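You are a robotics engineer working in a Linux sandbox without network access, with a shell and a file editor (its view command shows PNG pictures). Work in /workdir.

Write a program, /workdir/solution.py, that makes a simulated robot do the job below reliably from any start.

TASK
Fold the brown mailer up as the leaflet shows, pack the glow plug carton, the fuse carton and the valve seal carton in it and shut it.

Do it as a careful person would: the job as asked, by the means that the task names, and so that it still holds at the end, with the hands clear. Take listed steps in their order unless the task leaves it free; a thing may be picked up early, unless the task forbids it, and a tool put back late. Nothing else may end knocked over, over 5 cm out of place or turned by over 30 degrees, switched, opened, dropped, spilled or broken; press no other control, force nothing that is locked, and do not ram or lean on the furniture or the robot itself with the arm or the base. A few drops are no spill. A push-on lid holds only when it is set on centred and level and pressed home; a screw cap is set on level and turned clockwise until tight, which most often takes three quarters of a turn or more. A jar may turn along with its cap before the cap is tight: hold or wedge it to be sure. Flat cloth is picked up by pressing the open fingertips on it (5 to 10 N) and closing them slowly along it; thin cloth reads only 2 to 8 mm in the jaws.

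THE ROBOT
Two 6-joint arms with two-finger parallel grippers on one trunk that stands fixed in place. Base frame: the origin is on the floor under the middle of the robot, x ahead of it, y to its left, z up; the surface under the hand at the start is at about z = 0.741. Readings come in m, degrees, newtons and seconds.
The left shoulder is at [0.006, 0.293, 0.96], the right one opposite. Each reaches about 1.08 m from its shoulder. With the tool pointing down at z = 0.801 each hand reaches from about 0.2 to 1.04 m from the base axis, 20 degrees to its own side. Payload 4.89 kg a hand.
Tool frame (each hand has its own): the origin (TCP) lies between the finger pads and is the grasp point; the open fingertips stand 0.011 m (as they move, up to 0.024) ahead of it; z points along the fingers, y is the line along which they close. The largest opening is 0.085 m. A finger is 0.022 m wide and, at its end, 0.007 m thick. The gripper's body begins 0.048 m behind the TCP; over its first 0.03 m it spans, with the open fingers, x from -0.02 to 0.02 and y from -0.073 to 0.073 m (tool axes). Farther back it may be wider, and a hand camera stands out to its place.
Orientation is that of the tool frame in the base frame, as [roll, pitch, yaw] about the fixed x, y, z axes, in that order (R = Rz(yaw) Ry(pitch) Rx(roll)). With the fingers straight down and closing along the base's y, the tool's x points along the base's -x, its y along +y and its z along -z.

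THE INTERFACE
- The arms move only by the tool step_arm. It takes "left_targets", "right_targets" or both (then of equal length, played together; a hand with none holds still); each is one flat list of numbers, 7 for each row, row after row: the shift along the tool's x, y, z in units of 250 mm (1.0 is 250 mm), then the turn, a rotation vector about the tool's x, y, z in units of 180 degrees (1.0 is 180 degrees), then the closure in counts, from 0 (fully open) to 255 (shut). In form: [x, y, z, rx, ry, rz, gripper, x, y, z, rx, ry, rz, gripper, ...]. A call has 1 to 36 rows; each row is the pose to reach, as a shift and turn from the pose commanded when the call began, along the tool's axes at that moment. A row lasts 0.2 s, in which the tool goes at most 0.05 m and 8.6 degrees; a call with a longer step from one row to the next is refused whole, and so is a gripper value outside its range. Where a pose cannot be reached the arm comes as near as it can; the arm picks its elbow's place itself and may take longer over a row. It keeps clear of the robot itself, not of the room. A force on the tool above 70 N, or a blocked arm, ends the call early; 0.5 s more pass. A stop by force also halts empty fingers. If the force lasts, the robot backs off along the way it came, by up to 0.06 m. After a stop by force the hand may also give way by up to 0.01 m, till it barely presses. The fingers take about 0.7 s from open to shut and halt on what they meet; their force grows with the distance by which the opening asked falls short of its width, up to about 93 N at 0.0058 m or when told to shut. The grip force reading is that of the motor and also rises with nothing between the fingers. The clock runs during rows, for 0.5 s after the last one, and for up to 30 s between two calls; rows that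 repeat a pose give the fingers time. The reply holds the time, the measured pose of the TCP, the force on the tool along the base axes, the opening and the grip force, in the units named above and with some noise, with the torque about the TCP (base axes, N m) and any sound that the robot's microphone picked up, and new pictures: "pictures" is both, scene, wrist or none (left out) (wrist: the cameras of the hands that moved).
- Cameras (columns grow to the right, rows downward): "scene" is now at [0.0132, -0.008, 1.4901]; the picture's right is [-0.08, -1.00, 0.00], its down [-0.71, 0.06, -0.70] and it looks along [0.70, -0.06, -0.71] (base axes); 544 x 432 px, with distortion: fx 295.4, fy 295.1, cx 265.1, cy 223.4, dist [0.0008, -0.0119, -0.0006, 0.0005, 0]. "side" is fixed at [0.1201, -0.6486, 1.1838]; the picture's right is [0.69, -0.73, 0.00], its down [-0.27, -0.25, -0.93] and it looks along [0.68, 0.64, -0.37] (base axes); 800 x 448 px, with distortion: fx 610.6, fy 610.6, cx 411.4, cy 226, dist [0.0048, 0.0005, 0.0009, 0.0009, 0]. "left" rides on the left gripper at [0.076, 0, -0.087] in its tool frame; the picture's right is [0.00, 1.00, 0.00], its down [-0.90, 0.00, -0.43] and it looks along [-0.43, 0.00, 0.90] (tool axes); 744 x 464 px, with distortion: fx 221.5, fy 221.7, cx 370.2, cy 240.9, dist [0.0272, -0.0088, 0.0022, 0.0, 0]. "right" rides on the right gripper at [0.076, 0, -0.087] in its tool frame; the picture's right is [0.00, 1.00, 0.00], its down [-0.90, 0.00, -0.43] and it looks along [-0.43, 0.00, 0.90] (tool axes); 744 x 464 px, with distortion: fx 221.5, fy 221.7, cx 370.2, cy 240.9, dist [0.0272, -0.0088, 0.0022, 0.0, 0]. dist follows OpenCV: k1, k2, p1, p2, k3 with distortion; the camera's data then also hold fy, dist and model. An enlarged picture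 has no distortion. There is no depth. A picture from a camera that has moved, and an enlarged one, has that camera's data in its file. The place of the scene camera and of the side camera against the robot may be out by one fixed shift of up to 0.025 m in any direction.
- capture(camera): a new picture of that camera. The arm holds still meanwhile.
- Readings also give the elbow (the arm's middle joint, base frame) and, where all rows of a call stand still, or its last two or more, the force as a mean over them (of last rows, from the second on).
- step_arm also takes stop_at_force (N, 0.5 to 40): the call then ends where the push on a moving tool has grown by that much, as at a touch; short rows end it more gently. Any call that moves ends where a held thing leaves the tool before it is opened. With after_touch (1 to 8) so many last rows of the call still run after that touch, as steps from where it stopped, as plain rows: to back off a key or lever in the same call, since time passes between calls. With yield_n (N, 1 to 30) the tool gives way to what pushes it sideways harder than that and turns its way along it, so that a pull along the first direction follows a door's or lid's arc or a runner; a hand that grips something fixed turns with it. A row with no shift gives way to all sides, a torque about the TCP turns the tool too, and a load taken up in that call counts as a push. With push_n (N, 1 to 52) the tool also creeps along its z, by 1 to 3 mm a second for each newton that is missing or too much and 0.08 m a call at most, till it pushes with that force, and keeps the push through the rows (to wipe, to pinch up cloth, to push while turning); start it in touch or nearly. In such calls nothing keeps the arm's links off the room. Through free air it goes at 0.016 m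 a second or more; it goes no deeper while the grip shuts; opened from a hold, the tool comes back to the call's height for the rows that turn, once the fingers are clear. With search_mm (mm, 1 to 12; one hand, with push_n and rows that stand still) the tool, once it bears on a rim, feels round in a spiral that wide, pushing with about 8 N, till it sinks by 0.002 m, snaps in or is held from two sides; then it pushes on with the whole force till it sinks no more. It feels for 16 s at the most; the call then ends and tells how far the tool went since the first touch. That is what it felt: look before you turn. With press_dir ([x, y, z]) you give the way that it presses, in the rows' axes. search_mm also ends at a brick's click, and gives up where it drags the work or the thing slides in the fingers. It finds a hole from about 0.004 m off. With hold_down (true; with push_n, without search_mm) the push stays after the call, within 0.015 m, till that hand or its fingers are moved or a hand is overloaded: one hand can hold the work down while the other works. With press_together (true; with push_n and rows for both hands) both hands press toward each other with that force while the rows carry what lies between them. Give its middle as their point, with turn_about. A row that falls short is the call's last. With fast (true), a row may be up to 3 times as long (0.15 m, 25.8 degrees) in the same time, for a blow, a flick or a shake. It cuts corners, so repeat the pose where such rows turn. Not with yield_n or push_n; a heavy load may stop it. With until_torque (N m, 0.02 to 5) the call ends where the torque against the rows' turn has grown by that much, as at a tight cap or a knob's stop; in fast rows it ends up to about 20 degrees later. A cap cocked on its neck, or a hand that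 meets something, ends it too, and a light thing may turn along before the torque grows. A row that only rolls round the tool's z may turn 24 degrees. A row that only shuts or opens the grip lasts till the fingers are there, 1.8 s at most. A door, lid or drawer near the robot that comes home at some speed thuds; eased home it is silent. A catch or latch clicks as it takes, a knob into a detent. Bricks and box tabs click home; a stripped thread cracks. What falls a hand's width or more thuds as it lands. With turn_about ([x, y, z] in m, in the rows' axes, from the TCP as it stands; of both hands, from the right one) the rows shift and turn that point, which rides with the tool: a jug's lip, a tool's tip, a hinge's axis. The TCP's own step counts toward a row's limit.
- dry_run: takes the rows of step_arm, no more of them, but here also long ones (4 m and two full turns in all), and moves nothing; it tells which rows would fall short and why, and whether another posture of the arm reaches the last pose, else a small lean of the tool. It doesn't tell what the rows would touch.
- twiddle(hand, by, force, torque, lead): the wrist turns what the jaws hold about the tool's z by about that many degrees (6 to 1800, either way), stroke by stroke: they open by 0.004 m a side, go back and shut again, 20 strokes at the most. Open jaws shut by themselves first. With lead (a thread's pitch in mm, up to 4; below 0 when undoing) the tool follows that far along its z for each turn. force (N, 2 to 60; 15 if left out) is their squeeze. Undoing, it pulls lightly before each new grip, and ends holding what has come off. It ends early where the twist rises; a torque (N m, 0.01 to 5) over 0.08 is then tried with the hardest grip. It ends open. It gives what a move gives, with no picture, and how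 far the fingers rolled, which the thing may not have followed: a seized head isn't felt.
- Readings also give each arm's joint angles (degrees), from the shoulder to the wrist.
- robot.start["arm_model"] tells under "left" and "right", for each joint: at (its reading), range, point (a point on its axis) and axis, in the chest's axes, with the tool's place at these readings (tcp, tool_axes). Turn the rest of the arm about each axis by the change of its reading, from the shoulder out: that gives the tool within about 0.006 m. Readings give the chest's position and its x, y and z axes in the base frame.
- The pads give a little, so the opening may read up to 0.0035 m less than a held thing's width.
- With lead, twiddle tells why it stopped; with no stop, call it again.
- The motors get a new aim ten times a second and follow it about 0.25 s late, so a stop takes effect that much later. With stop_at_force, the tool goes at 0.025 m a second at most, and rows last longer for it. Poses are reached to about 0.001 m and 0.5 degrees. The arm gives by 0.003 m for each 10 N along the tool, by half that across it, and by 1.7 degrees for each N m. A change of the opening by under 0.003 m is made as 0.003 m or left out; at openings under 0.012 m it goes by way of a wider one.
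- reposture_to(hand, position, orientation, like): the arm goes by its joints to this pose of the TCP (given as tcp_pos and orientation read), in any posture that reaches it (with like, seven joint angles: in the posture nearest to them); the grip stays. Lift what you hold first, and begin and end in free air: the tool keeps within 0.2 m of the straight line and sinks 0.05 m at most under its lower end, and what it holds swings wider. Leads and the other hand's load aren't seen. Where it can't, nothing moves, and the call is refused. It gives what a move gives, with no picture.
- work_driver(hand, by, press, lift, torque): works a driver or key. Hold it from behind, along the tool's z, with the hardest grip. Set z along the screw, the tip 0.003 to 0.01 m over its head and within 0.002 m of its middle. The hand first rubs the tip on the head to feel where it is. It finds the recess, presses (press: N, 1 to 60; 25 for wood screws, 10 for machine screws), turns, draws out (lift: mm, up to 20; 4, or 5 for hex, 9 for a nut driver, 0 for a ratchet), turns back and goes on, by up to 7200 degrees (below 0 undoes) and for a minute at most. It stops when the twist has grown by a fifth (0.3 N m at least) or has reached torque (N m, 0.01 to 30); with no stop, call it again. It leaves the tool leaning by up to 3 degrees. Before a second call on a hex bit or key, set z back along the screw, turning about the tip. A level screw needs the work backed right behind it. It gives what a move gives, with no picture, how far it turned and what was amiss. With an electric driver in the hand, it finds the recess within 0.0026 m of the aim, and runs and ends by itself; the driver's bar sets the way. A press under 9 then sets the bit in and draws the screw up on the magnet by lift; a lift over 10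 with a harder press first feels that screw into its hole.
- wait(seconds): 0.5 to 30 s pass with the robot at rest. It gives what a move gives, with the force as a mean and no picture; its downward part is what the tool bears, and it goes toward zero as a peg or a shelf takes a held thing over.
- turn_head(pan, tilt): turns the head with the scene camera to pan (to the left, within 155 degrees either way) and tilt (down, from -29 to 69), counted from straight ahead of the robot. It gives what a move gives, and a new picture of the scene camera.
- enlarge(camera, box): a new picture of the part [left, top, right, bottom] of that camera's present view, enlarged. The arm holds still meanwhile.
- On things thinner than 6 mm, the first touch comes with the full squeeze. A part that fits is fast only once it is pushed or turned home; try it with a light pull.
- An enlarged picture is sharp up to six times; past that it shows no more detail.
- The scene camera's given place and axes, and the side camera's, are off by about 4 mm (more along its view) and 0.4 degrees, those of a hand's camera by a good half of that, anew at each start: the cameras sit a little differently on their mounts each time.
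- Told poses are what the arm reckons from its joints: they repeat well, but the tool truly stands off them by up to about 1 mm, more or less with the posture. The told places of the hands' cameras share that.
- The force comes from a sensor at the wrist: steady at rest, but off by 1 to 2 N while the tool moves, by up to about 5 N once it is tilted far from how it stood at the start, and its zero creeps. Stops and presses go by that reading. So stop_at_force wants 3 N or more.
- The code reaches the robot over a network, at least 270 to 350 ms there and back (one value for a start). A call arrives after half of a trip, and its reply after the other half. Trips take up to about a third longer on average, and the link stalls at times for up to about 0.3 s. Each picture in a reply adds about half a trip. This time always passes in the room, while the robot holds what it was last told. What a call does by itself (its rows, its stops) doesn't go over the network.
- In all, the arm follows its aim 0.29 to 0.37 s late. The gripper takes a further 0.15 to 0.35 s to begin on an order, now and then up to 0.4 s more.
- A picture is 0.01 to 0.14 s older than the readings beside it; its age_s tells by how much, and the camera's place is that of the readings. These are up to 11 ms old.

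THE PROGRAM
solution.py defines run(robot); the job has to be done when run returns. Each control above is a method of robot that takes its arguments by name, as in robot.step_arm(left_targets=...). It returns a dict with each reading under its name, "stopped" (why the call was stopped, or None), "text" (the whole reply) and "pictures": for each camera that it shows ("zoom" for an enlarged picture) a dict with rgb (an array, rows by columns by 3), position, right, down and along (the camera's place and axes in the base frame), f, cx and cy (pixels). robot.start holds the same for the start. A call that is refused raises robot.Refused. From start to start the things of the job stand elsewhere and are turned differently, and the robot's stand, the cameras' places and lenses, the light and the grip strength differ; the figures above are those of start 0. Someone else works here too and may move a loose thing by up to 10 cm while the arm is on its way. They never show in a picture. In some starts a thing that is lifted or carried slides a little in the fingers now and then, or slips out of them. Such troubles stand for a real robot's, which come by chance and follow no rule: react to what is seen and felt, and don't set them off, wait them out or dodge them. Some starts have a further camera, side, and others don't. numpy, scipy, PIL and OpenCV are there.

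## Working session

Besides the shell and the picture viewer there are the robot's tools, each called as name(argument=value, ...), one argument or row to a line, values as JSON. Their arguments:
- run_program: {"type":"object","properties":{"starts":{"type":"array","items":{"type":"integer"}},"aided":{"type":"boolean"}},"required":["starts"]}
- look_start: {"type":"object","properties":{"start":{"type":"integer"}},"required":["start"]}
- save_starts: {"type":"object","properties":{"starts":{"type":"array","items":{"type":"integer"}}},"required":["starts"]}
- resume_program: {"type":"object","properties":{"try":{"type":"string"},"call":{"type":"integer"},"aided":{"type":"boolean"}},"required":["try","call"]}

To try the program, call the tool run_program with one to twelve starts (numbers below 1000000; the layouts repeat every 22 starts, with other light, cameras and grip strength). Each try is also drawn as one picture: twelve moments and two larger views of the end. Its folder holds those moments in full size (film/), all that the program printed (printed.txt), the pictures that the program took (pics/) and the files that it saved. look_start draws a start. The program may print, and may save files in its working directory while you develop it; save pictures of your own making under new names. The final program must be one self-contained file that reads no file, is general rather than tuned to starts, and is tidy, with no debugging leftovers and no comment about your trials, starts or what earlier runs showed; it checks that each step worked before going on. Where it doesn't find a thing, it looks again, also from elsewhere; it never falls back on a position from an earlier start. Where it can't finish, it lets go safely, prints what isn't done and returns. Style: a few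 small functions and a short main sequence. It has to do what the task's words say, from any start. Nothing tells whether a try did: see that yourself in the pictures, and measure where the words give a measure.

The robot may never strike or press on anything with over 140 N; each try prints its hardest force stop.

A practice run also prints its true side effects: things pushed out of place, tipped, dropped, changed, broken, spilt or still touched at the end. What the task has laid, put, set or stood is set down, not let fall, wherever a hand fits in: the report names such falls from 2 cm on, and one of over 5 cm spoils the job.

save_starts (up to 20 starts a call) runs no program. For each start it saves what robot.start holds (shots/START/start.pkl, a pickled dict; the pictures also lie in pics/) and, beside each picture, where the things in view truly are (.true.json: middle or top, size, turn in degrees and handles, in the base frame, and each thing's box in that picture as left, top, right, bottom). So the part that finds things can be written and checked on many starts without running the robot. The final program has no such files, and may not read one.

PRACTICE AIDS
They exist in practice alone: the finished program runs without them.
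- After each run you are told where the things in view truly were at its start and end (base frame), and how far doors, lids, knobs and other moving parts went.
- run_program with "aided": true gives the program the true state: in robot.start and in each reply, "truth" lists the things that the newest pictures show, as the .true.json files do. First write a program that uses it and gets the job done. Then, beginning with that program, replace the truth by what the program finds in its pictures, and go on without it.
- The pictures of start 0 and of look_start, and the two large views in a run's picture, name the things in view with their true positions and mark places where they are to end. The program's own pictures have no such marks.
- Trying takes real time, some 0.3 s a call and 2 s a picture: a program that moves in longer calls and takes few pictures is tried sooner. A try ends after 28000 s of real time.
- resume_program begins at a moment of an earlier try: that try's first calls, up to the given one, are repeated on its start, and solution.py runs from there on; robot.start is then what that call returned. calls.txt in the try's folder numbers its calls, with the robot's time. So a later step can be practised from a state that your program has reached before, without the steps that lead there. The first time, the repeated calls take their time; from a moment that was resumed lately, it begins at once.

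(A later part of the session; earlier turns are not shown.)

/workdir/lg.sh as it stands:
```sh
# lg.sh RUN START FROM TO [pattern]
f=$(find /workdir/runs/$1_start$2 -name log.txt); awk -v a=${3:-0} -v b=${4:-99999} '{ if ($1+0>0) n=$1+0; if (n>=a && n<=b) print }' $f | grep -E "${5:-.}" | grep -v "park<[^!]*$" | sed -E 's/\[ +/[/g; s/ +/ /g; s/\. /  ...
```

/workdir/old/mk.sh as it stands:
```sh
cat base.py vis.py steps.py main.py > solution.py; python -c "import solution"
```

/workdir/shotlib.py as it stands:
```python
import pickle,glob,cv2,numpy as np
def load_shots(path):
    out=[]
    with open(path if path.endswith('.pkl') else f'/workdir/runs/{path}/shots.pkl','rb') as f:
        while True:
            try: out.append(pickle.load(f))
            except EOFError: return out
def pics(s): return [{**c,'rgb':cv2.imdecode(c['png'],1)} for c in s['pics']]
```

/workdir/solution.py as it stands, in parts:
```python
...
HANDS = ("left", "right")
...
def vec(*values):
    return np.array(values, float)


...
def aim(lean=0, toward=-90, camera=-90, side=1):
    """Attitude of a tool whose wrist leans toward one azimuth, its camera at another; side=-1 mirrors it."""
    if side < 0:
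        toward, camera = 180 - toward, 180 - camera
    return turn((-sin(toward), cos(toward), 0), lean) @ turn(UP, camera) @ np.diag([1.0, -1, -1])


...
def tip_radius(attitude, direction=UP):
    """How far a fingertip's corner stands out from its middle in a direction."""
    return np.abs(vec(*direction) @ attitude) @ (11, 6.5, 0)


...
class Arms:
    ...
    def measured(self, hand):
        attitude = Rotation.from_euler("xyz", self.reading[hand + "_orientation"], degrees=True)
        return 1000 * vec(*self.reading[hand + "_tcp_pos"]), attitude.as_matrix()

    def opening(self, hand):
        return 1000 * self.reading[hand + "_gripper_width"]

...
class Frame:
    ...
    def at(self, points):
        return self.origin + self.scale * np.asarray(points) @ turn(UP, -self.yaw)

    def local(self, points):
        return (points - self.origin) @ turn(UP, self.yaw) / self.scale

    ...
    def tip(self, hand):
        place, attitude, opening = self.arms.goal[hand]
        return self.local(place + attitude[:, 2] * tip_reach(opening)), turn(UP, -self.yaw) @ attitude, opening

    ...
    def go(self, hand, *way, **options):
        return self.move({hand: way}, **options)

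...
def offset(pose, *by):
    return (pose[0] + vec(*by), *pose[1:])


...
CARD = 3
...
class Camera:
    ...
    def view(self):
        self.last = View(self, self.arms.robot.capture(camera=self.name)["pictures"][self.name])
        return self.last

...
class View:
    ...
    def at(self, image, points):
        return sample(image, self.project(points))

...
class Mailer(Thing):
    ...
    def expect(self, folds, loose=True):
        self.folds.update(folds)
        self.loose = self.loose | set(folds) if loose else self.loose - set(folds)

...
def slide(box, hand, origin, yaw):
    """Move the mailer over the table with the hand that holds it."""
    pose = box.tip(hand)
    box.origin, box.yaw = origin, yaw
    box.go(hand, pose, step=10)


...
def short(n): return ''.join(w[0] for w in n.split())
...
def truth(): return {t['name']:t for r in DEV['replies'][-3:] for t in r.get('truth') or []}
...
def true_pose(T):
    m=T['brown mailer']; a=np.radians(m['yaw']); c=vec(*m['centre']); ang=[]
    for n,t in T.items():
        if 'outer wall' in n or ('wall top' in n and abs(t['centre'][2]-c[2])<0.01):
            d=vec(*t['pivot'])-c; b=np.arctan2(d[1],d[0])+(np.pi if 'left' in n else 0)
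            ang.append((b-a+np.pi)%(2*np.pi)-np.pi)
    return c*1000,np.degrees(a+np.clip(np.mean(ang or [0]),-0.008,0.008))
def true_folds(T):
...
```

```bash
cd /workdir && sed -n 340,700p src/3steps.py; cat src/4main.py src/9dev.py
```

```text
    def outside(angle):
        return (side * (143.3 + 143.7 * cos(angle)), 15, 143.7 * sin(angle) - 16.5), attitude, 62

    def over(angle):
        return ((side * (135.8 - 54 * sin(angle) + 1.5 * cos(angle)), 15, 75.5 + 54 * cos(angle) + 1.5 * sin(angle)),
                attitude, 62)

    def inside(angle):
        radius = np.interp(angle, (0, 60, 85), (42, 58, 53))
        inner, outer = 91.6 - radius * cos(angle) - 1.5 * sin(angle), np.interp(angle, (15, 40), (112, 101))
        return (side * (inner + outer) / 2, 15, 75.5 - radius * sin(angle) + 1.5 * cos(angle)), attitude, outer - inner

    rest = box.folds[hand + " outer wall"] - 5
    box.go(hand, offset(outside(rest), side * 15, 0, 110), offset(outside(rest), side * 15, 0, -5))
    box.sweep(hand, outside, rest, 88, 14)
    box.sweep(hand, over, 0, 90, 18)
    box.sweep(hand, inside, 0, 85, 17)


def latch_side(box, hand):
    """Pinch the double wall flat and press it down until both its tabs have clicked into their slots."""
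    arms = box.arms
    latched = arms.clicks + 2

    def on_wall(height, opening):
        return (SIDE[hand] * 95, 15, height), aim(28), opening

    for _ in range(3):
        box.go(hand, on_wall(24, 9), *[on_wall(25, 0)] * 5)
        arms.jaws(hand, 9.3)
        arms.tare(hand)
        for height in range(12, -12, -3):
            box.go(hand, on_wall(height, 9.3), step=2)
            if arms.load(hand) > (20 if arms.clicks >= latched else 50):
                break
        box.go(hand, on_wall(15, 9.3), step=5)
        if arms.clicks >= latched:
            break
    opening = 24 if arms.clicks >= latched else 70
    box.go(hand, on_wall(17, 24), on_wall(30, opening), step=5)
    box.go(hand, on_wall(90, opening), step=15)
    park(box, hand)
    return arms.clicks >= latched


def close_side(box, hand):
    roll_side(box, hand)
    clicked = latch_side(box, hand)
    wall = {f"{hand} {part}": 90 for part in SIDE_PARTS}
    box.expect(wall, loose=False)
    box.expect({"front wall": 88, "back wall": 88})
    box.look({hand + " outer wall": 90})
    if not clicked or box.folds[hand + " outer wall"] < 80:
        raise Unfinished(f"the {hand} wall is not locked")
    box.expect(wall, loose=False)
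    box.locked.add(hand)


def close_right_side(box):
    draw_walls_up(box, "left")
    box.expect({"front wall": 83, "back wall": 85})
    box.look()
    close_side(box, "right")
    release(box, "left")
    box.look()


def close_left_side(box):
    grip_wall(box, "right")
    box.look()
    close_side(box, "left")
    drop_wall(box, "right")
    box.look()


def close_sides(box):
    if "right" not in box.locked:
        close_right_side(box)
    if "left" not in box.locked:
        close_left_side(box)


# ---------------------------------------------------------------- cartons

def astride(height, opening):
    return (0, 0, height), aim(15), min(opening, 85)


def draw_nearer(carton, line, hand, distance):
    """Hook the fingertips behind a far carton, with the camera on top, and draw it along the line toward the arm."""
    slant = carton.yaw - line.yaw
    tip = vec(0, 26 + 0.5 / np.max(np.abs([sin(slant), cos(slant)]) / carton.shape[:2]), 13)
    lean = np.clip(-spare_reach(hand, line.pose(tip, aim())) / 4, 30, 58)
    hook, turning = (tip, aim(lean, -90, 80, -SIDE[hand])), ((0, -100 - distance, 200), aim(15, -90, 0, -SIDE[hand]))
    line.go(hand, turning, offset(hook, 0, -90, 130), offset(hook, 0, -20, 32))
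    if not line.go(hand, offset(hook, 0, 0, 20), hook, step=5, stop_at_force=5) or line.tip(hand)[0][2] < 21:
        line.shift(hand, (0, -distance, 0), step=10, stop_at_force=8)
    line.shift(hand, (0, 0, 50), step=10)
    line.go(hand, turning)


def close_gently(arms, hand):
    """Close in by the jaws' smallest stroke till it falls short: asked for a millimetre less, they crush a carton."""
    free = arms.opening(hand)
    for start in (1.6, 1.95, 2.3) * 8:
        arms.move({hand: [(*arms.goal[hand][:2], free + extra) for extra in (6, start)]})
        before = arms.opening(hand)
        arms.jaws(hand, free - 0.5)
        free = min(free, arms.opening(hand))
        if arms.squeeze(hand) > 4 or 0.8 < before - arms.opening(hand) < 2.15:
            break
    arms.gripped[hand] = free


def take(carton, hand):
    """Look at a carton from close by, grip it and lift it. Tells whether it is held."""
    arms, planned = carton.arms, carton.variant(carton.origin)
    carton.go(hand, offset(astride(200, 85), 0, -35, 0), astride(60, 85), astride(60, 85))
    seen = carton.look(hand)
    carton.yaw = planned.yaw + wrap(carton.yaw - planned.yaw, 180)
    if not seen or np.linalg.norm(carton.origin - planned.origin) > 15 or abs(carton.yaw - planned.yaw) > 20:
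        return False
    width, _, height = carton.shape
    carton.go(hand, astride(height + 10, width + 20))
    if carton.go(hand, astride(7, width + 20), step=4, stop_at_force=5):
        return False
    carton.go(hand, astride(6, width + 5), step=0.15)
    close_gently(arms, hand)
    carton.shift(hand, (0, 0, 30), step=10)
    return arms.holds(hand) and arms.opening(hand) > width - 6


def carry(frame, hand, *way):
    for pose in way:
        if frame.arms.holds(hand):
            frame.go(hand, (*pose, frame.arms.goal[hand][2]), step=30)


def set_down(frame, hand, pose):
    """Lower the held carton until it touches, then let go."""
    carry(frame, hand, offset(pose, 0, 0, 28))
    if frame.arms.holds(hand):
        frame.shift(hand, (0, 0, -30), step=3, stop_at_force=4)
        frame.arms.jaws(hand, frame.arms.gripped.pop(hand) + 7)
        frame.shift(hand, -85 * pose[1][:, 2], step=20)


def handle(carton, box, deliver):
    """One go at getting hold of a carton and delivering it; ends with a look at the result."""
    hand = "left" if carton.origin[1] > box.origin[1] else "right"
    outward = carton.origin[:2] - ARM_BASE[hand]
    line = Frame(box.arms, carton.origin, np.degrees(np.arctan2(outward[1], outward[0])) - 90)
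    carton.yaw = line.yaw + wrap(carton.yaw - line.yaw, 180)
    spare = spare_reach(hand, carton.pose(*astride(0, 85)))
    if spare < -15:
        draw_nearer(carton, line, hand, 15 - spare)
    elif take(carton, hand):
        deliver(hand)
    if hand in box.arms.gripped:
        let_go(box, hand)
    park(box, hand)
    look_for_cartons(box)


def clear_way(box):
    """Set aside the cartons that lie where the blank has to go, or that the raised lid would screen."""
    def gaps(points):
        swept = np.vstack([place.at(OUTLINE) for place in route(box)])
        return np.minimum(cdist(points, swept).min(axis=1), np.abs(box.table.local(points)[:, 0]) - 200)

    def in_way():
        return [carton for carton in box.cartons if gaps(carton.footprint()).min() < 18]

    def aside(carton, hand):
        others = [other.origin for other in box.cartons if other is not carton]
        spots = box.table.spots(80, 240, 20).reshape(-1, 3)
        spots = spots[np.linalg.norm(spots[:, :2] - ARM_BASE[hand], axis=1) < WRIST_REACH]
        room = np.min([gaps(spots) - carton.shape[1] / 2 - 35, cdist(spots, others).min(axis=1) - 115,
                       SIDE[hand] * box.table.local(spots)[:, 0] - 320], axis=0)
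        spot = spots[np.argmax(10 * np.minimum(room, 0) - np.linalg.norm(spots - carton.origin, axis=1))]
        set_down(box.table, hand, (box.table.local(spot) + (0, 0, 6), aim(15)))

    def step():
        carton = in_way()[0]
        handle(carton, box, lambda hand: aside(carton, hand))
    look_for_cartons(box)
    until(lambda: not in_way(), step, "a carton lies in the blank's way", tries=9)


def put_in(carton, box, hand):
    """The two short cartons lie side by side on the floor and the long one across them."""
    side = carton.side
    if side:
        pose = ((side * (61 - carton.shape[0] / 2), 3, CARD + 9), turn((0, 1, 0), -8 * side) @ aim(15))
    else:
        layer = max(other.shape[2] for other in box.cartons if other is not carton)
        pose = ((0, -14, CARD + layer + 5), aim(15, 0, 0, SIDE[hand]))
    beside = vec(SIDE[hand] * 240, -20, 36), pose[1]
    carry(box, hand, beside)
    box.look()
    carry(box, hand, offset(beside, 0, 0, 62), offset(pose, -12 * side, 0, 98 - pose[0][2]))
    set_down(box, hand, pose)


def pack(box):
    look_for_cartons(box)
    for carton in box.cartons:
        until(lambda: carton.packed, lambda: handle(carton, box, lambda hand: put_in(carton, box, hand)),
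              f"the {carton.name} carton is not packed", tries=7)


# ---------------------------------------------------------------- lid

def fold_tuck_flap(box):
    """Pinch the flap with the left hand and bend it forward."""
    def pinch(lid, flap, opening=1, out=0):
        folds = {"back wall": 90, "lid": lid, "tuck flap": flap}
        return on_panel("tuck flap", (-48, 257 + out, CARD / 2), folds), aim(lid + flap, -90, 180), opening

    rest = box.folds["lid"], box.folds["tuck flap"]
    box.go("left", ((-200, 0, 265), aim(0, 0, 180), 50), pinch(*rest, 50, 60))
    box.go("left", pinch(*rest, 50), step=15)
    box.go("left", pinch(*rest))
    box.sweep("left", lambda k: pinch(*np.array(rest) * (1 - k) + vec(-32, 112) * k), 0, 1, 15)
    box.sweep("left", lambda k: pinch(-32 + 40 * k, 112 - 54 * k), 0, 1, 9)
    box.go("left", pinch(8, 58, 40))
    box.go("left", pinch(5, 58, 40, 70), step=15)
    park(box, "left")
    box.look({"tuck flap": 56})


def fold_wing(box, hand):
    """Sweep a wing inward with one finger while the other backs the lid."""
    side, attitude = SIDE[hand], aim(55, 0, 0, SIDE[hand])

    def around(angle, gap=0):
        off = 1.5 + 6.3 * sin(angle) + 3.25 * abs(cos(angle)) + gap
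        v = 59.75 - 38 * sin(angle) + off * cos(angle)
        opening = np.interp(angle, (90, 130), (62, 58 - v))
        return (side * (87.2 + 38 * cos(angle) + off * sin(angle)), v + opening / 2, 108), attitude, opening

    start = around(0, 22)
    box.go(hand, offset(start, side * 70, 0, 110), offset(start, side * 70, 0, 30))
    box.go(hand, start, step=20)
    box.sweep(hand, around, 0, 168, 27, step=8)
    box.arms.robot.wait(seconds=4)
    box.go(hand, ((side * 58, 25, 108), attitude, 78), ((side * 125, 25, 118), attitude, 78), step=8)
    box.shift(hand, (side * 40, 0, 40))
    park(box, hand)
    box.look({hand + " lid wing": 95})


def fold_lid_flaps(box):
    grip_wall(box, "right")
    slide(box, "right", box.table.at((box.table.origin[1] - 170, 100, 0)), -90)
    box.look()
    until(lambda: box.folds["tuck flap"] > 45, lambda: fold_tuck_flap(box), "the tuck flap is not folded")
    until(lambda: box.folds["left lid wing"] > 80, lambda: fold_wing(box, "left"), "the left wing is not folded")
    drop_wall(box, "right")
    box.look()
    grip_wall(box, "left")
    box.look()
    until(lambda: box.folds["right lid wing"] > 80, lambda: fold_wing(box, "right"), "the right wing is not folded")
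    drop_wall(box, "left")
    box.look()


def straddle(lid, flap, on_flap, on_lid):
    """Left hand with one fingertip on the flap and one on the lid, so far from the crease between them."""
    folds = {"back wall": 90, "lid": lid, "tuck flap": flap}
    near, far = on_panel("tuck flap", (5, 235.2 + on_flap, 0), folds), on_panel("lid", (5, 235.2 - on_lid, 0), folds)
    span = far - near
    return (near + far) / 2, aim(np.degrees(np.arctan2(span[2], span[1])), -90, 180), np.linalg.norm(span)


def shut_lid(box):
    """Keep the flap bent in while the lid comes down, then press the lid home."""
    lid = max(0, box.folds["lid"] - 2)

    def above(height):
        return on_panel("lid", (5, 240 + height, 8), {"back wall": 90, "lid": lid}), aim(lid, -90, 180), 70

    box.go("left", ((-200, 0, 260), aim(0, 0, 180), 70), above(60))
    box.go("left", above(0), step=8)
    lid = min(lid, 30)
    box.go("left", straddle(lid, 100, 40, 16), straddle(lid, 112, 40, 22), step=4)
    box.sweep("left", lambda angle: straddle(angle, 112 + angle / 10, 40, 22 + angle / 6), lid, 60, 20)
    box.go("left", straddle(66, 100, 30, 30), straddle(70, 70, 30, 30), straddle(80, 35, 28, 30),
           straddle(90, 0, 25, 30), straddle(94, 0, 25, 30), step=4)
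    release(box, "left")
    box.look({"lid": 91, "tuck flap": 90})


def shut(box):
    rim = ((92, 20, 72), aim(42, 0))
    box.go("right", offset(rim, 70, 0, 50))
    press(box, 22, {"right": rim}, clear=25)
    box.look()
    until(lambda: box.folds["lid"] > 85 and box.folds["tuck flap"] > 80, lambda: shut_lid(box), "the lid is not shut")
    release(box, "right")
    box.look()


# ---------------------------------------------------------------- the job

def feel_table(box):
    """Take the table's height from a touch on the blank."""
    hand = "left" if box.origin[1] > 0 else "right"
    spot = Frame(box.arms, box.origin, -90)
    spot.go(hand, ((0, 0, 150), aim(15)), ((0, 0, 22), aim(15)), ((0, 0, 22), aim(15)))
    box.arms.tare(hand)
    if not spot.shift(hand, (0, 0, -40), step=2.5, stop_at_force=5):
        raise Unfinished("the table is not where it was seen")
    box.arms.bear(8, hand)
    place, attitude = box.arms.measured(hand)
    box.origin[2] = place[2] + attitude[2, 2] * tip_reach(0) - tip_radius(attitude) - CARD
    release(box, hand)


def survey(box):
    """Find the blank and the table, and true the cameras on the blank's outline."""
    arms = box.arms
    look_round(arms, box.find_flat, "the mailer")
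    feel_table(box)
    views = look_round(arms, lambda views: box.follow(views) > 0.4, "the mailer")
    above = Frame(arms, (min(box.origin[0], 800), *box.origin[1:]), -90)
    above.move({hand: [((SIDE[hand] * 150, 0, 200), aim(15, 0, 0, SIDE[hand]), 85)] * 3 for hand in HANDS})
    views += [arms.cameras[hand].view() for hand in HANDS]
    park(box, *HANDS)
    mounts = [unknown for camera in arms.cameras.values() for unknown in camera.unknowns()]
    box.fit(box.sights(views + box.views()), [(vars(box), "scale", 0.02), *mounts], blurs=(8, 4, 2, 1.5))
    box.table = Table(arms, (610, 0, box.origin[2]), -90)
    look_round(arms, box.table.find, "the table's edge")
    box.table.work_at(np.clip(box.origin[1], -50, 50))
    box.cartons = [Carton(box.table, name) for name in CARTONS]


def raise_walls(box):
    until(lambda: box.folds["back wall"] > 64, lambda: fold_back_wall(box), "the back wall is not raised")
    until(lambda: box.folds["front wall"] > 62, lambda: fold_front_wall(box), "the front wall is not raised")


def persist(stage, box):
    """Do a stage; after a mishap let go, see how the mailer stands and go on from there."""
    for _ in range(2):
        try:
            return stage(box)
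        except Unfinished as mishap:
            print(f"Trying again, since {mishap}.")
        let_go(box, *HANDS)
        look_round(box.arms, lambda views: box.follow(views, box.free_creases(), WIDE) > 0.3, "the mailer")
    stage(box)


def run(robot):
    box = Mailer(Arms(robot), (830, 0, TABLE_HEIGHT))
    job = {"folding the mailer": (survey, clear_way, raise_walls, prepare_sides, close_sides),
           "packing the cartons": (pack,),
           "shutting the mailer": (fold_lid_flaps, shut)}
    try:
        for part in list(job):
            for stage in job[part]:
                persist(stage, box)
            del job[part]
    except (Unfinished, robot.Refused) as trouble:
        print(f"Not done: {', '.join(job)} ({trouble}).")
        with contextlib.suppress(Unfinished, robot.Refused):
            let_go(box, *HANDS)


# ---------------------------------------------------------------- development only
import pickle, sys, time, traceback
np.set_printoptions(precision=1, suppress=True, linewidth=220)
DEV=dict(call=0,replies=[],worst=np.zeros(3),notes=[])
def short(n): return ''.join(w[0] for w in n.split())
def log(*a):
    with open('log.txt','a') as f: print(*a,file=f)
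def where():
    f=sys._getframe(1); out=[]
    while f and f.f_code.co_name not in('run','job'):
        if f.f_code.co_name not in('send','dev_send','move','go','shift','sweep','until','<lambda>','step','shots','jaws','look','dev_follow','dev_find','dev_measure','found','look_round','f'): out.append(f.f_code.co_name)
        f=f.f_back
    return '<'.join(out[:2])
class Counted:
    def __init__(s,robot): s.r=robot; s.start=robot.start; s.Refused=robot.Refused
    def __getattr__(s,n):
        def f(**k):
            r=getattr(s.r,n)(**k); DEV['call']+=1; r['call']=DEV['call']
            if n=='step_arm': DEV['replies']=[]
            elif r.get('pictures'): DEV['replies'].append(r)
            return r
        return f
plain_send=Arms.send
def dev_send(s,batch,**o):
    n=plain_send(s,batch,**o); r=s.reading; B=DEV.get('box'); t=f"{DEV['call']} {r['clock']:.0f}s {where()}"
    for h in HANDS:
        F=vec(*r[h+'_ft_force'])
        if B is not None and (h in batch or np.abs(F).max()>7):
            p,R=s.measured(h); w=s.opening(h)
            t+=f" | {h[0]} {B.local(p+R[:,2]*tip_reach(w))} F{(F@turn(UP,B.yaw)).round().astype(int)}"+(f' w{w:.1f} g{s.squeeze(h):.0f}' if w>0.5 else '')
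    odd=[l[:170] for l in r['text'].split('\n') if not l.startswith(('clock','left_','right_','chest','head','stops so')) and not any(k in l for k in('joints allow','as much as was asked'))]
    if r['stopped']: odd=[l for l in odd if r['stopped'][:30] not in l]+['STOP '+r['stopped'].replace('as much as was asked','ASKED')[:150]]
    log(t,*(['!!']+odd if odd else [])); return n
Arms.send=dev_send
def truth(): return {t['name']:t for r in DEV['replies'][-3:] for t in r.get('truth') or []}
def shots(kind,thing,free=()):
    pics=[{**{k:v for k,v in c.items() if k!='rgb'},'name':n,'png':cv2.imencode('.png',c['rgb'])[1]} for r in DEV['replies'][-3:] for n,c in r['pictures'].items()]
    with open('shots.pkl','ab') as f:
        pickle.dump(dict(kind=kind,call=DEV['call'],where=where(),free=free,truth=truth(),pics=pics,cams={n:(c.cast,c.error) for n,c in thing.arms.cameras.items()},
            prior={k:v for k,v in vars(thing).items() if k not in('arms','cartons','table')}),f)
def true_pose(T):
    m=T['brown mailer']; a=np.radians(m['yaw']); c=vec(*m['centre']); ang=[]
    for n,t in T.items():
        if 'outer wall' in n or ('wall top' in n and abs(t['centre'][2]-c[2])<0.01):
            d=vec(*t['pivot'])-c; b=np.arctan2(d[1],d[0])+(np.pi if 'left' in n else 0)
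            ang.append((b-a+np.pi)%(2*np.pi)-np.pi)
    return c*1000,np.degrees(a+np.clip(np.mean(ang or [0]),-0.008,0.008))
def true_folds(T):
    now={n[13:]:t['now'] for n,t in T.items() if 'now' in t}
    if 'brown mailer' not in T: return now
    F=Frame(None,*true_pose(T))
    def piv(*ends): 
        p=[F.local(vec(*t['pivot'])*1000)[1:] for n,t in T.items() if n.endswith(ends) and 'pivot' in t]; return np.mean(p,0) if p else None
    for n,ends,sg in(('back wall',('back ear','mailer lid'),1),('front wall',('front ear',),-1)):
        p=piv(*ends)
        if n not in now and p is not None: now[n]=np.degrees(np.arctan2(p[1],sg*p[0]-56.5))
    p=piv('wing','tuck flap')
    if 'lid' not in now and p is not None and 'back wall' in now:
        b=now['back wall']; now['lid']=wrap(np.degrees(np.arctan2(p[1]-68.7*sin(b),p[0]-56.5-68.7*cos(b)))-b)
    return now
plain_follow=Mailer.follow
def dev_follow(B,views,creases=(),*rest,**k):
    DEV['box']=B; shots('box',B,creases); was=B.variant(B.origin); q=plain_follow(B,views,creases,*rest,**k); T=truth(); tf=true_folds(T); e=''
    if 'brown mailer' in T: c,y=true_pose(T); e=vec(*-B.local(c)[:2],wrap(B.yaw-y)); DEV['worst']=np.maximum(DEV['worst'],np.abs(e)*('stage' in DEV))
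    log(f"{DEV['call']}    LOOK {where()} q{q:.2f} moved {was.local(B.origin)[:2]} {B.yaw-was.yaw:.1f} err {e}",*[f'{short(n)}={a:.0f}/{tf.get(n,np.nan):.0f}' for n,a in B.folds.items() if n in creases or abs(a-was.folds[n])>4 or abs(a-tf.get(n,a))>(12 if 'top' in n or 'inner' in n else 6.5)])
    return q
Mailer.follow=dev_follow
plain_measure=Carton.measure
def dev_measure(C,views,*rest):
    if len(views)==1: shots('carton',C)
    q=plain_measure(C,views,*rest); t=truth().get(C.name+' carton'); e=''
    if t: e=vec(*C.local(vec(*t['centre'])*1000)[:2],wrap(C.yaw-t['yaw']+90,180),*(C.shape-vec(*t['size'])[[1,0,2]]*1000))
    log('   carton',C.name,DEV['box'].local(C.origin)[:2].round(),round(C.yaw-DEV['box'].yaw),C.shape,f'q{q:.2f} err',e); return q
Carton.measure=dev_measure
plain_find=Carton.find
def dev_find(C,*a):
    C.area=None; r=plain_find(C,*a)
    if C.area is not None: log('   carton',C.name,'area in box',round(C.area))
    return r
Carton.find=dev_find
STAGES='clear_way raise_walls prepare_sides close_sides pack fold_lid_flaps shut'.split()
RESUME=None
def staged(name):
    plain=globals()[name]
    def f(box,*rest):
        A=box.arms; keep=A.robot,A.reading; A.robot=None; A.reading={k:v for k,v in A.reading.items() if k not in('pictures','truth')}
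        for c in A.cameras.values(): c.last.rgb=c.last.rgb[...,:0].copy()
        with open(f'state_{name}{2 if DEV.get("stage")==name else ""}.pkl','wb') as out: pickle.dump((DEV['call'],box),out)
        A.robot,A.reading=keep; log(DEV['call'],'==== STAGE',name); DEV['stage']=name
        return plain(box,*rest)
    globals()[name]=f
for _n in STAGES: staged(_n)
import types; _m=sys.modules['sol']=types.ModuleType('sol')
for _n,_c in list(globals().items()):
    if isinstance(_c,type) and _c.__module__==Counted.__module__ and _c is not Counted: _c.__module__='sol'; setattr(_m,_n,_c)
def resumed(robot):
    import base64
    DEV['call'],box=pickle.loads(base64.b64decode(RESUME[2])); box.arms.robot=robot; assert abs(robot.start.get('clock',0)-box.arms.reading['clock'])<8 or 'clock' not in robot.start; DEV.update(box=box)
    for n in STAGES[STAGES.index(RESUME[0]):STAGES.index(RESUME[1])+1]: persist(globals()[n],box)
job=run
def run(robot):
    try: (resumed if RESUME else job)(Counted(robot))
    except Exception: print(traceback.format_exc()[-700:])
    B=DEV['box']; print(DEV.get('stage'),DEV['call'],DEV['worst'],*[f'{short(n)}={a:.0f}' for n,a in B.folds.items() if abs(a-92)>8 and n!='floor'])
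```

```bash
cd /workdir && for s in 165 166; do echo "== $s"; f=$(find runs/069_start$s -name log.txt); grep -n STAGE $f; grep -E "shove|LOOK|STOP" $f | tail -22 | sed -E 's/\[ +/[/g; s/ +/ /g; s/\. / /g; s/\.\]/]/g' | cut -c1-230; done
```

```text
== 165
13:25 ==== STAGE clear_way
53:62 ==== STAGE raise_walls
92:106 ==== STAGE prepare_sides
162:197 ==== STAGE prepare_sides
172 367s release<prepare_side | l [-38.1 8.9 24.4] F[-1 1 0] w25.3 g2 !! STOP stopped in row 3 (left hand): the held thing left the tool; the commanded pose is now the measured one
177 LOOK prepare_side<prepare_sides q0.50 moved [-0.7 1 ] -0.3 err [-0.8 1.2 0 ] l=0/-1
178 379s shove<prepare_sides | l [0.4 13.8 29.2] F[-1 0 2] w60.5 g0
179 381s shove<prepare_sides | l [0.1 44.4 5.1] F[-1 0 1] w60.5 g0
180 384s slide<shove | l [-0.2 44.2 5.2] F[-1 -1 2] w60.7 g0
181 386s shove<prepare_sides | l [0 0.5 145 ] F[-1 0 1] w60.5 g0
182 389s park<shove | l [-271.7 -49.9 220.9] F[-1 0 2] w60.5 g0
185 LOOK shove<prepare_sides q0.19 moved [0.5 29 ] 0.1 err [-0.1 85 -0.2] fw=56/58 bw=60/-79
188 LOOK shove<prepare_sides q0.19 moved [-0.4 0 ] -0.0 err [-0.5 85 -0.2] bw=60/-79
191 LOOK shove<prepare_sides q0.20 moved [0 -0.3] -0.1 err [-0.7 84.7 -0.3] bw=60/-79
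197 LOOK persist q0.34 moved [-6.6 0.7] -0.1 err [-7.4 85.4 -0.4] fw=51/58 bw=40/-79 l=92/nan tf=0/nan lfe=36/77 lbe=40/81 low=56/39 llw=52/nan rfe=28/78 rbe=63/78 row=45/40 rlw=108/nan
198 411s shove<prepare_side | r [-0.4 -15 28.5] F[0 -1 4] w60.0 g0
199 413s shove<prepare_side | r [-0.4 -44.9 7.8] F[-1 -4 11] w60.5 g0
200 417s slide<shove | r [0.5 -44.1 3 ] F[0 1 1] w60.5 g0
201 419s shove<prepare_side | r [0.9 -1 142.8] F[0 0 0] w60.0 g0
202 422s park<shove | r [272.1 -50.5 220.4] F[-1 1 1] w60.0 g0
205 LOOK shove<prepare_side q0.08 moved [3.3 -2.8] -0.5 err [-4 3.9 -0.6] fw=53/68 bw=42/54 l=91/-1 lfe=36/74 lbe=40/81 llw=52/0 rfe=29/74 rbe=64/78 row=44/14 rlw=108/1
208 LOOK shove<prepare_side q0.10 moved [4.1 -5.8] 0.2 err [0.1 -1.9 -0.4] fw=57/68 bw=41/54 l=89/-1 lfe=36/74 lbe=40/81 llw=52/0 rfe=29/74 rbe=65/78 row=44/14 rlw=108/1
211 LOOK shove<prepare_side q0.10 moved [8.4 0.1] 0.5 err [8.5 -1.9 0.1] fw=57/68 bw=42/54 l=89/-1 lfe=36/74 lbe=40/81 llw=52/0 rfe=29/74 rbe=65/78 row=43/14 rlw=108/1
216 LOOK persist q0.17 moved [-11.6 180.3] -13.4 err [-44.3 172.9 -13.3] fw=59/68 bw=25/54 l=91/-1 tf=-4/1 lfe=34/74 lbe=48/81 low=55/14 llw=92/0 rfe=16/nan rbe=36/nan row=73/nan rlw=36/1
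220 LOOK persist q0.13 moved [1.6 3.7] 2.0 err [-36.5 178 -11.3] fw=57/68 bw=25/54 l=94/-1 tf=0/1 lfe=30/74 lbe=49/81 low=50/14 llw=4/0 rfe=14/nan rbe=36/nan row=64/nan rlw=48/1
224 LOOK persist q0.21 moved [-3.5 -7.8] 4.9 err [-25.2 173 -6.3] fw=64/68 bw=24/54 l=92/-1 tf=0/1 lfe=30/74 lbe=44/81 low=64/nan llw=56/0 rfe=47/74 rbe=52/78 row=62/nan rlw=48/1
== 166
13:25 ==== STAGE clear_way
19:29 ==== STAGE raise_walls
65:82 ==== STAGE prepare_sides
137:175 ==== STAGE prepare_sides
151:198 ==== STAGE prepare_sides
180 384s park<shove | r [273.2 -30.6 219.9] F[-1 -1 1] w60.4 g0
183 LOOK shove<prepare_side q0.12 moved [-2 -19.9] -3.7 err [-3.7 -24.4 -3.8] fw=53/63 bw=34/56 l=92/-1 low=38/nan llw=40/0 row=52/15 rlw=44/1
186 LOOK shove<prepare_side q0.12 moved [-0.5 0.9] -0.5 err [-3.9 -23.4 -4.3] fw=53/63 bw=35/56 l=92/-1 low=34/nan llw=40/0 row=52/15 rlw=44/1
189 LOOK shove<prepare_side q0.12 moved [0.2 0.5] -0.0 err [-3.7 -22.9 -4.4] fw=53/63 bw=35/56 l=92/-1 llw=40/0 row=52/15 rlw=44/1
194 LOOK persist q0.26 moved [1.3 5.3] 0.3 err [-2.5 -17.6 -4.1] fw=78/63 bw=31/56 l=19/-1 tf=16/1 lfe=9/nan lbe=73/nan low=18/nan llw=36/0 rfe=15/74 rbe=80/79 row=62/15 rlw=76/1
198 LOOK persist q0.49 moved [-0.6 17.1] 4.0 err [-3.1 -0.3 -0 ] fw=57/63 bw=40/56 l=8/-1 tf=16/1 lfe=9/nan lbe=79/nan low=16/nan llw=28/0 rfe=8/74 rbe=79/79 row=15/15 rlw=16/1
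210 LOOK fold_ears<prepare_side q0.37 moved [1.4 -0.3] -0.6 err [-1.7 -0.6 -0.6] bw=51/56 l=4/-1 lfe=84/82 lbe=67/78 rfe=6/74 rlw=16/1
219 LOOK fold_ears<prepare_side q0.39 moved [0.1 -2.3] 1.6 err [-0.8 -0.9 -0.2] l=-1/-1 lfe=80/82 lbe=81/82 rfe=6/74 rlw=16/1
228 LOOK crease_side<prepare_side q0.40 moved [-0 0.4] -0.1 err [-0.8 -0.4 -0.7] low=41/nan rfe=6/74 rlw=16/1
233 LOOK prepare_side<prepare_sides q0.47 moved [0.8 1 ] 0.3 err [0 0.5 -0.3] llw=28/0 rfe=6/74 rlw=16/1
246 LOOK fold_ears<prepare_side q0.36 moved [1.1 0.6] 1.1 err [1.2 -0.9 -0.1] llw=28/0 rfe=84/83 rbe=78/79
255 LOOK crease_side<prepare_side q0.37 moved [0.1 0.2] 0.1 err [1.4 -0.7 0 ] llw=28/0 row=41/nan
256 543s release<prepare_side | l [-40.2 7.5 22.8] F[0 0 0] w29.9 g0 !! STOP stopped in row 3 (left hand): the held thing left the tool; the commanded pose is now the measured one
261 LOOK prepare_side<prepare_sides q0.46 moved [-1.1 1.6] -0.3 err [0.2 0.9 -0.3] llw=28/0 rlw=16/1
262 555s shove<prepare_sides | l [0 14 30.1] F[0 0 -1] w60.0 g0
263 557s shove<prepare_sides | l [-0.1 45.1 6.1] F[1 0 -1] w60.0 g0
264 560s slide<shove | l [-0.7 44.1 5.6] F[1 -1 0] w60.0 g0
265 562s shove<prepare_sides | l [-0.5 0.3 145.9] F[0 -1 0] w60.0 g0
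266 565s park<shove | l [-266.6 -69.9 221 ] F[0 0 -1] w60.0 g0
269 LOOK shove<prepare_sides q0.20 moved [3.9 7.8] 0.3 err [4.8 85.9 -0.1] bw=57/-78
272 LOOK shove<prepare_sides q0.21 moved [-0.5 0.1] -0.0 err [4.3 86 -0.1] bw=57/-78
275 LOOK shove<prepare_sides q0.20 moved [0.1 -0.1] 0.1 err [4.6 85.9 -0 ] bw=57/-78
```

```bash
cd /workdir && cat tmp/sh.py; python3 tmp/sh.py 069_start165 177:1:2 185:1:2; sh lg.sh 069 166 65 140 "shove|LOOK|STOP"
```

```text
import sys; sys.path.insert(0,'/workdir')
from shotlib import *
# sh.py RUN call[:cam] ...
S=load_shots(sys.argv[1]); ims=[]
for a in sys.argv[2:]:
    c,_,k=a.partition(':'); s=min(S,key=lambda s:abs(s['call']-int(c)))
    for i in k or '0':
        p=pics(s)[int(i)]['rgb']; f=min(400/p.shape[0],600/p.shape[1]); p=cv2.resize(p,None,fx=f,fy=f,interpolation=cv2.INTER_AREA); ims.append(cv2.copyMakeBorder(p,0,402-p.shape[0],0,602-p.shape[1],0))
ims+=[0*ims[0]]*(-len(ims)%3*(len(ims)>3)); cv2.imwrite('/workdir/tmp/a.png',np.vstack([np.hstack(ims[i:i+3]) for i in range(0,len(ims),3)])[...,::-1])
67 LOOK fold_back_wall<raise_walls q0.62 moved [-5.1 5.9] 4.5 err [-0.3 0.1 -0.1] bw=73/74 l=3/0 lbe=0/-9
77 161s release<fold_front_wall | r [45 24.6 21.7] F[0 -1 0] w60.0 g0 !! STOP stopped in row 3 (right hand): the held thing left the tool; the commanded pose is now the measured one
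82 LOOK fold_front_wall<raise_walls q0.66 moved [0.3 6.1] -2.9 err [-0.1 0.2 -0 ] fw=67/69 rbe=0/-9
83 171s shove<prepare_side | r [-0.8 -13.5 26.9] F[0 0 1] w60.0 g0
84 173s shove<prepare_side | r [0.3 -42.9 3 ] F[0 1 1] w60.0 g0
85 176s slide<shove | r [-0.5 -43.3 2.8] F[0 1 1] w60.0 g0
86 178s shove<prepare_side | r [-0.1 0.6 142.4] F[0 0 0] w60.0 g0
90 LOOK shove<prepare_side q0.56 moved [-0.4 3.9] 0.1 err [0.1 -0.1 -0.2] fw=63/62 bw=64/64 lbe=0/-9
107 LOOK fold_ears<prepare_side q0.42 moved [-0.1 -0.5] -0.1 err [0.1 -0.7 -0.1] lfe=77/78 lbe=77/78 rbe=0/-9
116 LOOK crease_side<prepare_side q0.43 moved [-0.6 0.5] -0.5 err [-0.6 -0.1 -0.6] low=41/nan rbe=0/-9
121 LOOK prepare_side<prepare_sides q0.53 moved [0.4 1.3] 0.3 err [-0.1 1.2 -0.1] rbe=0/-9
140 LOOK fold_ears<prepare_side q0.37 moved [1 -1.3] 0.2 err [1 -1.1 -0 ] l=-6/-1 rfe=80/78 rbe=78/79Traceback (most recent call last):
  File "/workdir/tmp/sh.py", line 8, in <module>
    p=pics(s)[int(i)]['rgb']; f=min(400/p.shape[0],600/p.shape[1]); p=cv2.resize(p,None,fx=f,fy=f,interpolation=cv2.INTER_AREA); ims.append(cv2.copyMakeBorder(p,0,402-p.shape[0],0,602-p.shape[1],0))
              ~~~^^^
ValueError: invalid literal for int() with base 10: ':'
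```

View /workdir/tmp/a.png

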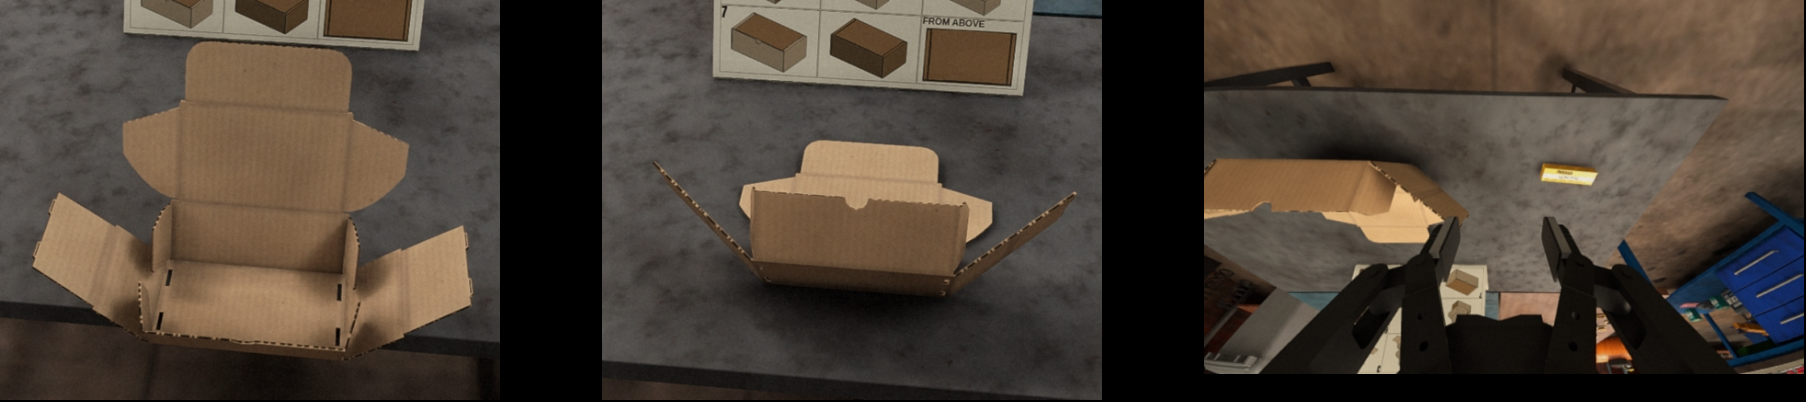

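```bash
cd /workdir && python3 tmp/sh.py 069_start165 177:012 185:012; sh lg.sh 069 166 140 182 "shove|LOOK|STOP"; ls runs/069_start165 runs/069_start165/*/ | head -40
```

```text
140 LOOK fold_ears<prepare_side q0.37 moved [1 -1.3] 0.2 err [1 -1.1 -0 ] l=-6/-1 rfe=80/78 rbe=78/79
149 LOOK crease_side<prepare_side q0.38 moved [0.2 0.6] 0.3 err [1.2 -0.5 0.2] l=-8/-1 row=42/nan
150 327s release<prepare_side | l [-38.6 8.4 20.6] F[1 0 0] w29.6 g0 !! STOP stopped in row 3 (left hand): the held thing left the tool; the commanded pose is now the measured one
155 LOOK prepare_side<prepare_sides q0.50 moved [-1 1.9] -0.3 err [0.2 1.5 -0.1] l=-1/1
156 339s shove<prepare_sides | l [0.5 13.4 29.7] F[0 0 0] w60.4 g0
157 341s shove<prepare_sides | l [0.8 43.2 5.5] F[0 -1 0] w60.4 g0
158 344s slide<shove | l [0 42.1 5.1] F[0 -1 1] w60.4 g0
159 346s shove<prepare_sides | l [-0 -0.8 145.1] F[0 0 -1] w60.4 g0
163 LOOK shove<prepare_sides q0.20 moved [0.2 61.8] -0.0 err [-0.4 84.7 -0.1] bw=68/-80
166 LOOK shove<prepare_sides q0.21 moved [-0.1 -0.1] -0.0 err [-0.5 84.6 -0.1] bw=68/-80
169 LOOK shove<prepare_sides q0.20 moved [-5.7 0.2] -0.2 err [-6.6 84.8 -0.4] bw=67/-80 row=46/40
175 LOOK persist q0.33 moved [4.2 1.3] 0.6 err [-1.5 86.1 0.2] fw=53/57 bw=34/58 l=95/nan tf=8/nan lfe=23/78 lbe=71/nan low=45/39 llw=40/nan rfe=72/78 rbe=84/79 row=51/40 rlw=44/nan
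176 372s shove<prepare_side | r [-0.9 -13.8 29.2] F[-1 -1 4] w60.4 g0
177 374s shove<prepare_side | r [-1.5 -44.5 7.9] F[1 -4 12] w60.9 g1
178 378s slide<shove | r [-0.2 -43.5 3.1] F[0 1 1] w60.4 g0
179 380s shove<prepare_side | r [-0.2 -0.1 142.9] F[0 0 0] w60.4 g0
runs/069_start165:
calls.txt
film
film.png
log.txt
pics
printed.txt
shots.pkl
solution.py
state_clear_way.pkl
state_prepare_sides.pkl
state_prepare_sides2.pkl
state_raise_walls.pkl

runs/069_start165/film/:
00_0s.png
01_20s.png
02_38s.png
03_75s.png
04_98s.png
05_120s.png
06_151s.png
07_195s.png
08_247s.png
09_343s.png
10_424s.png
11_457s.png

runs/069_start165/pics/:
000_left.json
000_left.png
000_right.json
000_right.png
000_scene.json
000_scene.png
000_side.json
000_side.png
002_scene.json
002_scene.png
003_left.json
```

View /workdir/tmp/a.png

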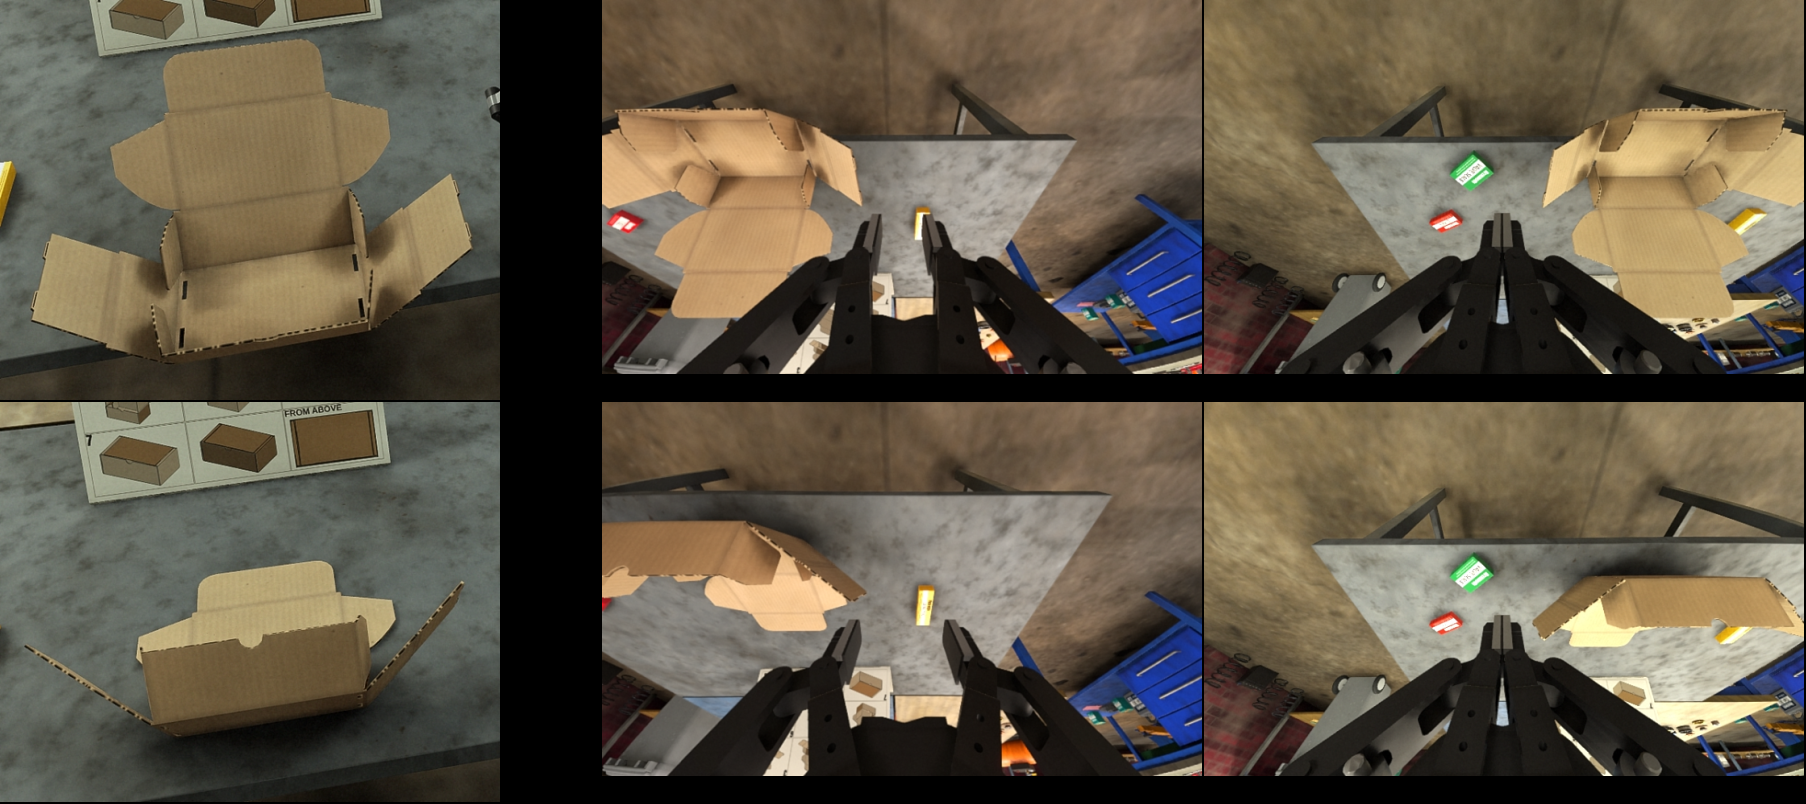

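```bash
cd /workdir && cat ex.sh raw.sh mk.sh; cat off.py | head -30
```

```text
# ex.sh RUN_startS STAGE FILE : resume state of STAGE, then run experiment(box, table) from FILE
sh /workdir/mk.sh $1 $2 $2; cat $3 >> /workdir/solution.py; echo "$2=lambda box,*r: experiment(box)" >> /workdir/solution.py
# raw.sh FILE : run experiment(arms) from FILE with nothing else
sh /workdir/mk.sh; cat $1 >> /workdir/solution.py; echo "def run(robot): experiment(Arms(Counted(robot)))" >> /workdir/solution.py
# mk.sh [RUN_startS FIRST_STAGE LAST_STAGE]
cd /workdir/src; cat 1core.py 2*.py 3steps.py 4main.py 9dev.py > ../solution.py
if [ -n "$1" ]; then echo "RESUME=('$2','${3:-shut}','$(base64 -w0 ../runs/$1/state_$2.pkl)')" >> ../solution.py; grep "STAGE $2" ../runs/$1/log.txt; fi
# offline vision harness
import sys,time; sys.path.insert(0,'/workdir')
from shotlib import *
cv2.setNumThreads(1)
exec(open('/workdir/src/1core.py').read()+open('/workdir/src/2vision.py').read())
_d=open('/workdir/old/stub/9dev.py').read(); exec(_d[_d.index('def true_pose'):_d.index('def true_box')])
np.set_printoptions(precision=1,suppress=True,linewidth=200)
def short(n): return ''.join(w[0] for w in n.split())
def views(s,cams): return [View(cams['scene' if p['name']=='zoom' else p['name']],p) for p in pics(s)]
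def draw(things,vs,path='/workdir/tmp/a.png',H=500,crop=True):
    ims=[]
    for v in vs:
        P=[]
        for t in things:
            g=Sight(t,v)
            if g.pick(edges_of(t.faces())): P.append((g.pixels,g.along*t.piece*.3,g.free))
        q=np.vstack([p[0] for p in P]) if P and crop else vec((0,0),v.rgb.shape[1::-1]); lo=np.maximum(q.min(0)-25,0).astype(int); hi=np.minimum(q.max(0)+25,v.rgb.shape[1::-1]).astype(int)
        k=min(H/(hi[1]-lo[1]),1.3*H/(hi[0]-lo[0])); im=cv2.resize(v.rgb[lo[1]:hi[1],lo[0]:hi[0]].astype(np.uint8),None,fx=k,fy=k,interpolation=cv2.INTER_CUBIC)
        for p in P:
            for c,a,f in zip(*p): cv2.line(im,*[tuple(int(x) for x in ((c+w*a-lo+.5)*k-.5)*16) for w in(-1,1)],(0,255,255) if f else (255,0,255),1,cv2.LINE_AA,4)
        ims.append(cv2.copyMakeBorder(im,0,H+2-im.shape[0],0,0,0))
    im=np.hstack(ims)[...,::-1]
    if path: cv2.imwrite(path,im)
    return im
def err(box,T):
    if 'brown mailer' not in T: return vec(np.nan,np.nan,np.nan)
    c,y=true_pose(T); return vec(*(box.origin-c)[:2],wrap(box.yaw-y))
def calibrate(S):
    cams={n:Camera(None,n) for n in('scene',)+HANDS}; box=Mailer(None,(800,0,740)); ov=views(S[0],cams); T=S[0]['truth']
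    for v in ov:
```

```bash
cd /workdir && cat > tmp/e1.py <<'EOF'
def resync(box):
    A=box.arms; A.reading=A.robot.start; A.goal={h:(*A.measured(h),np.clip(A.opening(h),0,85)) for h in HANDS}
    for c in A.cameras.values(): c.view()
def tilt(box,tag):
    box.arms.cameras['scene'].view(); T=truth()
    print(tag,{short(n[13:]):box.table.local(vec(*t['pivot'])*1000).round() for n,t in T.items() if 'pivot' in t and n.endswith(('front wall','back wall','mailer lid','left front ear'))},box.tip('left')[0], np.round(box.arms.reading['left_ft_force'],1))
def experiment(box):
    resync(box); T=truth(); box.origin[:2]=true_pose(T)[0][:2]; box.yaw=true_pose(T)[1]; box.expect({k:v for k,v in true_folds(T).items()})
    hand='left'; depth=95
    u, v, _ = box.table.local(box.origin)
    way = 1
    attitude = aim(10)
    foot = ((0, 44 * way, CARD + tip_radius(attitude)), attitude, 60)
    tilt(box,'a')
    box.go(hand, offset(foot, 0, -44 * way, 140), offset(foot, 0, -30 * way, 24)); tilt(box,'b')
    box.go(hand, offset(foot, 0, -12 * way, 4), foot, step=8); tilt(box,'c')
    slide(box, hand, box.table.at((u, depth, 0)), box.table.yaw); tilt(box,'d'); box.arms.robot.capture(camera='side')
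    box.go(hand, offset(foot, 0, -4 * way, 6)); tilt(box,'e')
    box.go(hand, offset(foot, 0, -30 * way, 24)); tilt(box,'f')
EOF
sh ex.sh 069_start165 prepare_sides tmp/e1.py; sed -i 's/assert abs(robot.start.get(.clock.,0)[^;]*; //' solution.py; grep -n "^177\|^178" runs/069_start165/calls.txt | cut -c1-100
```

```text
106 ==== STAGE prepare_sides
197 ==== STAGE prepare_sides
177:177 375.1 s capture
178:178 378.8 s step_arm
```

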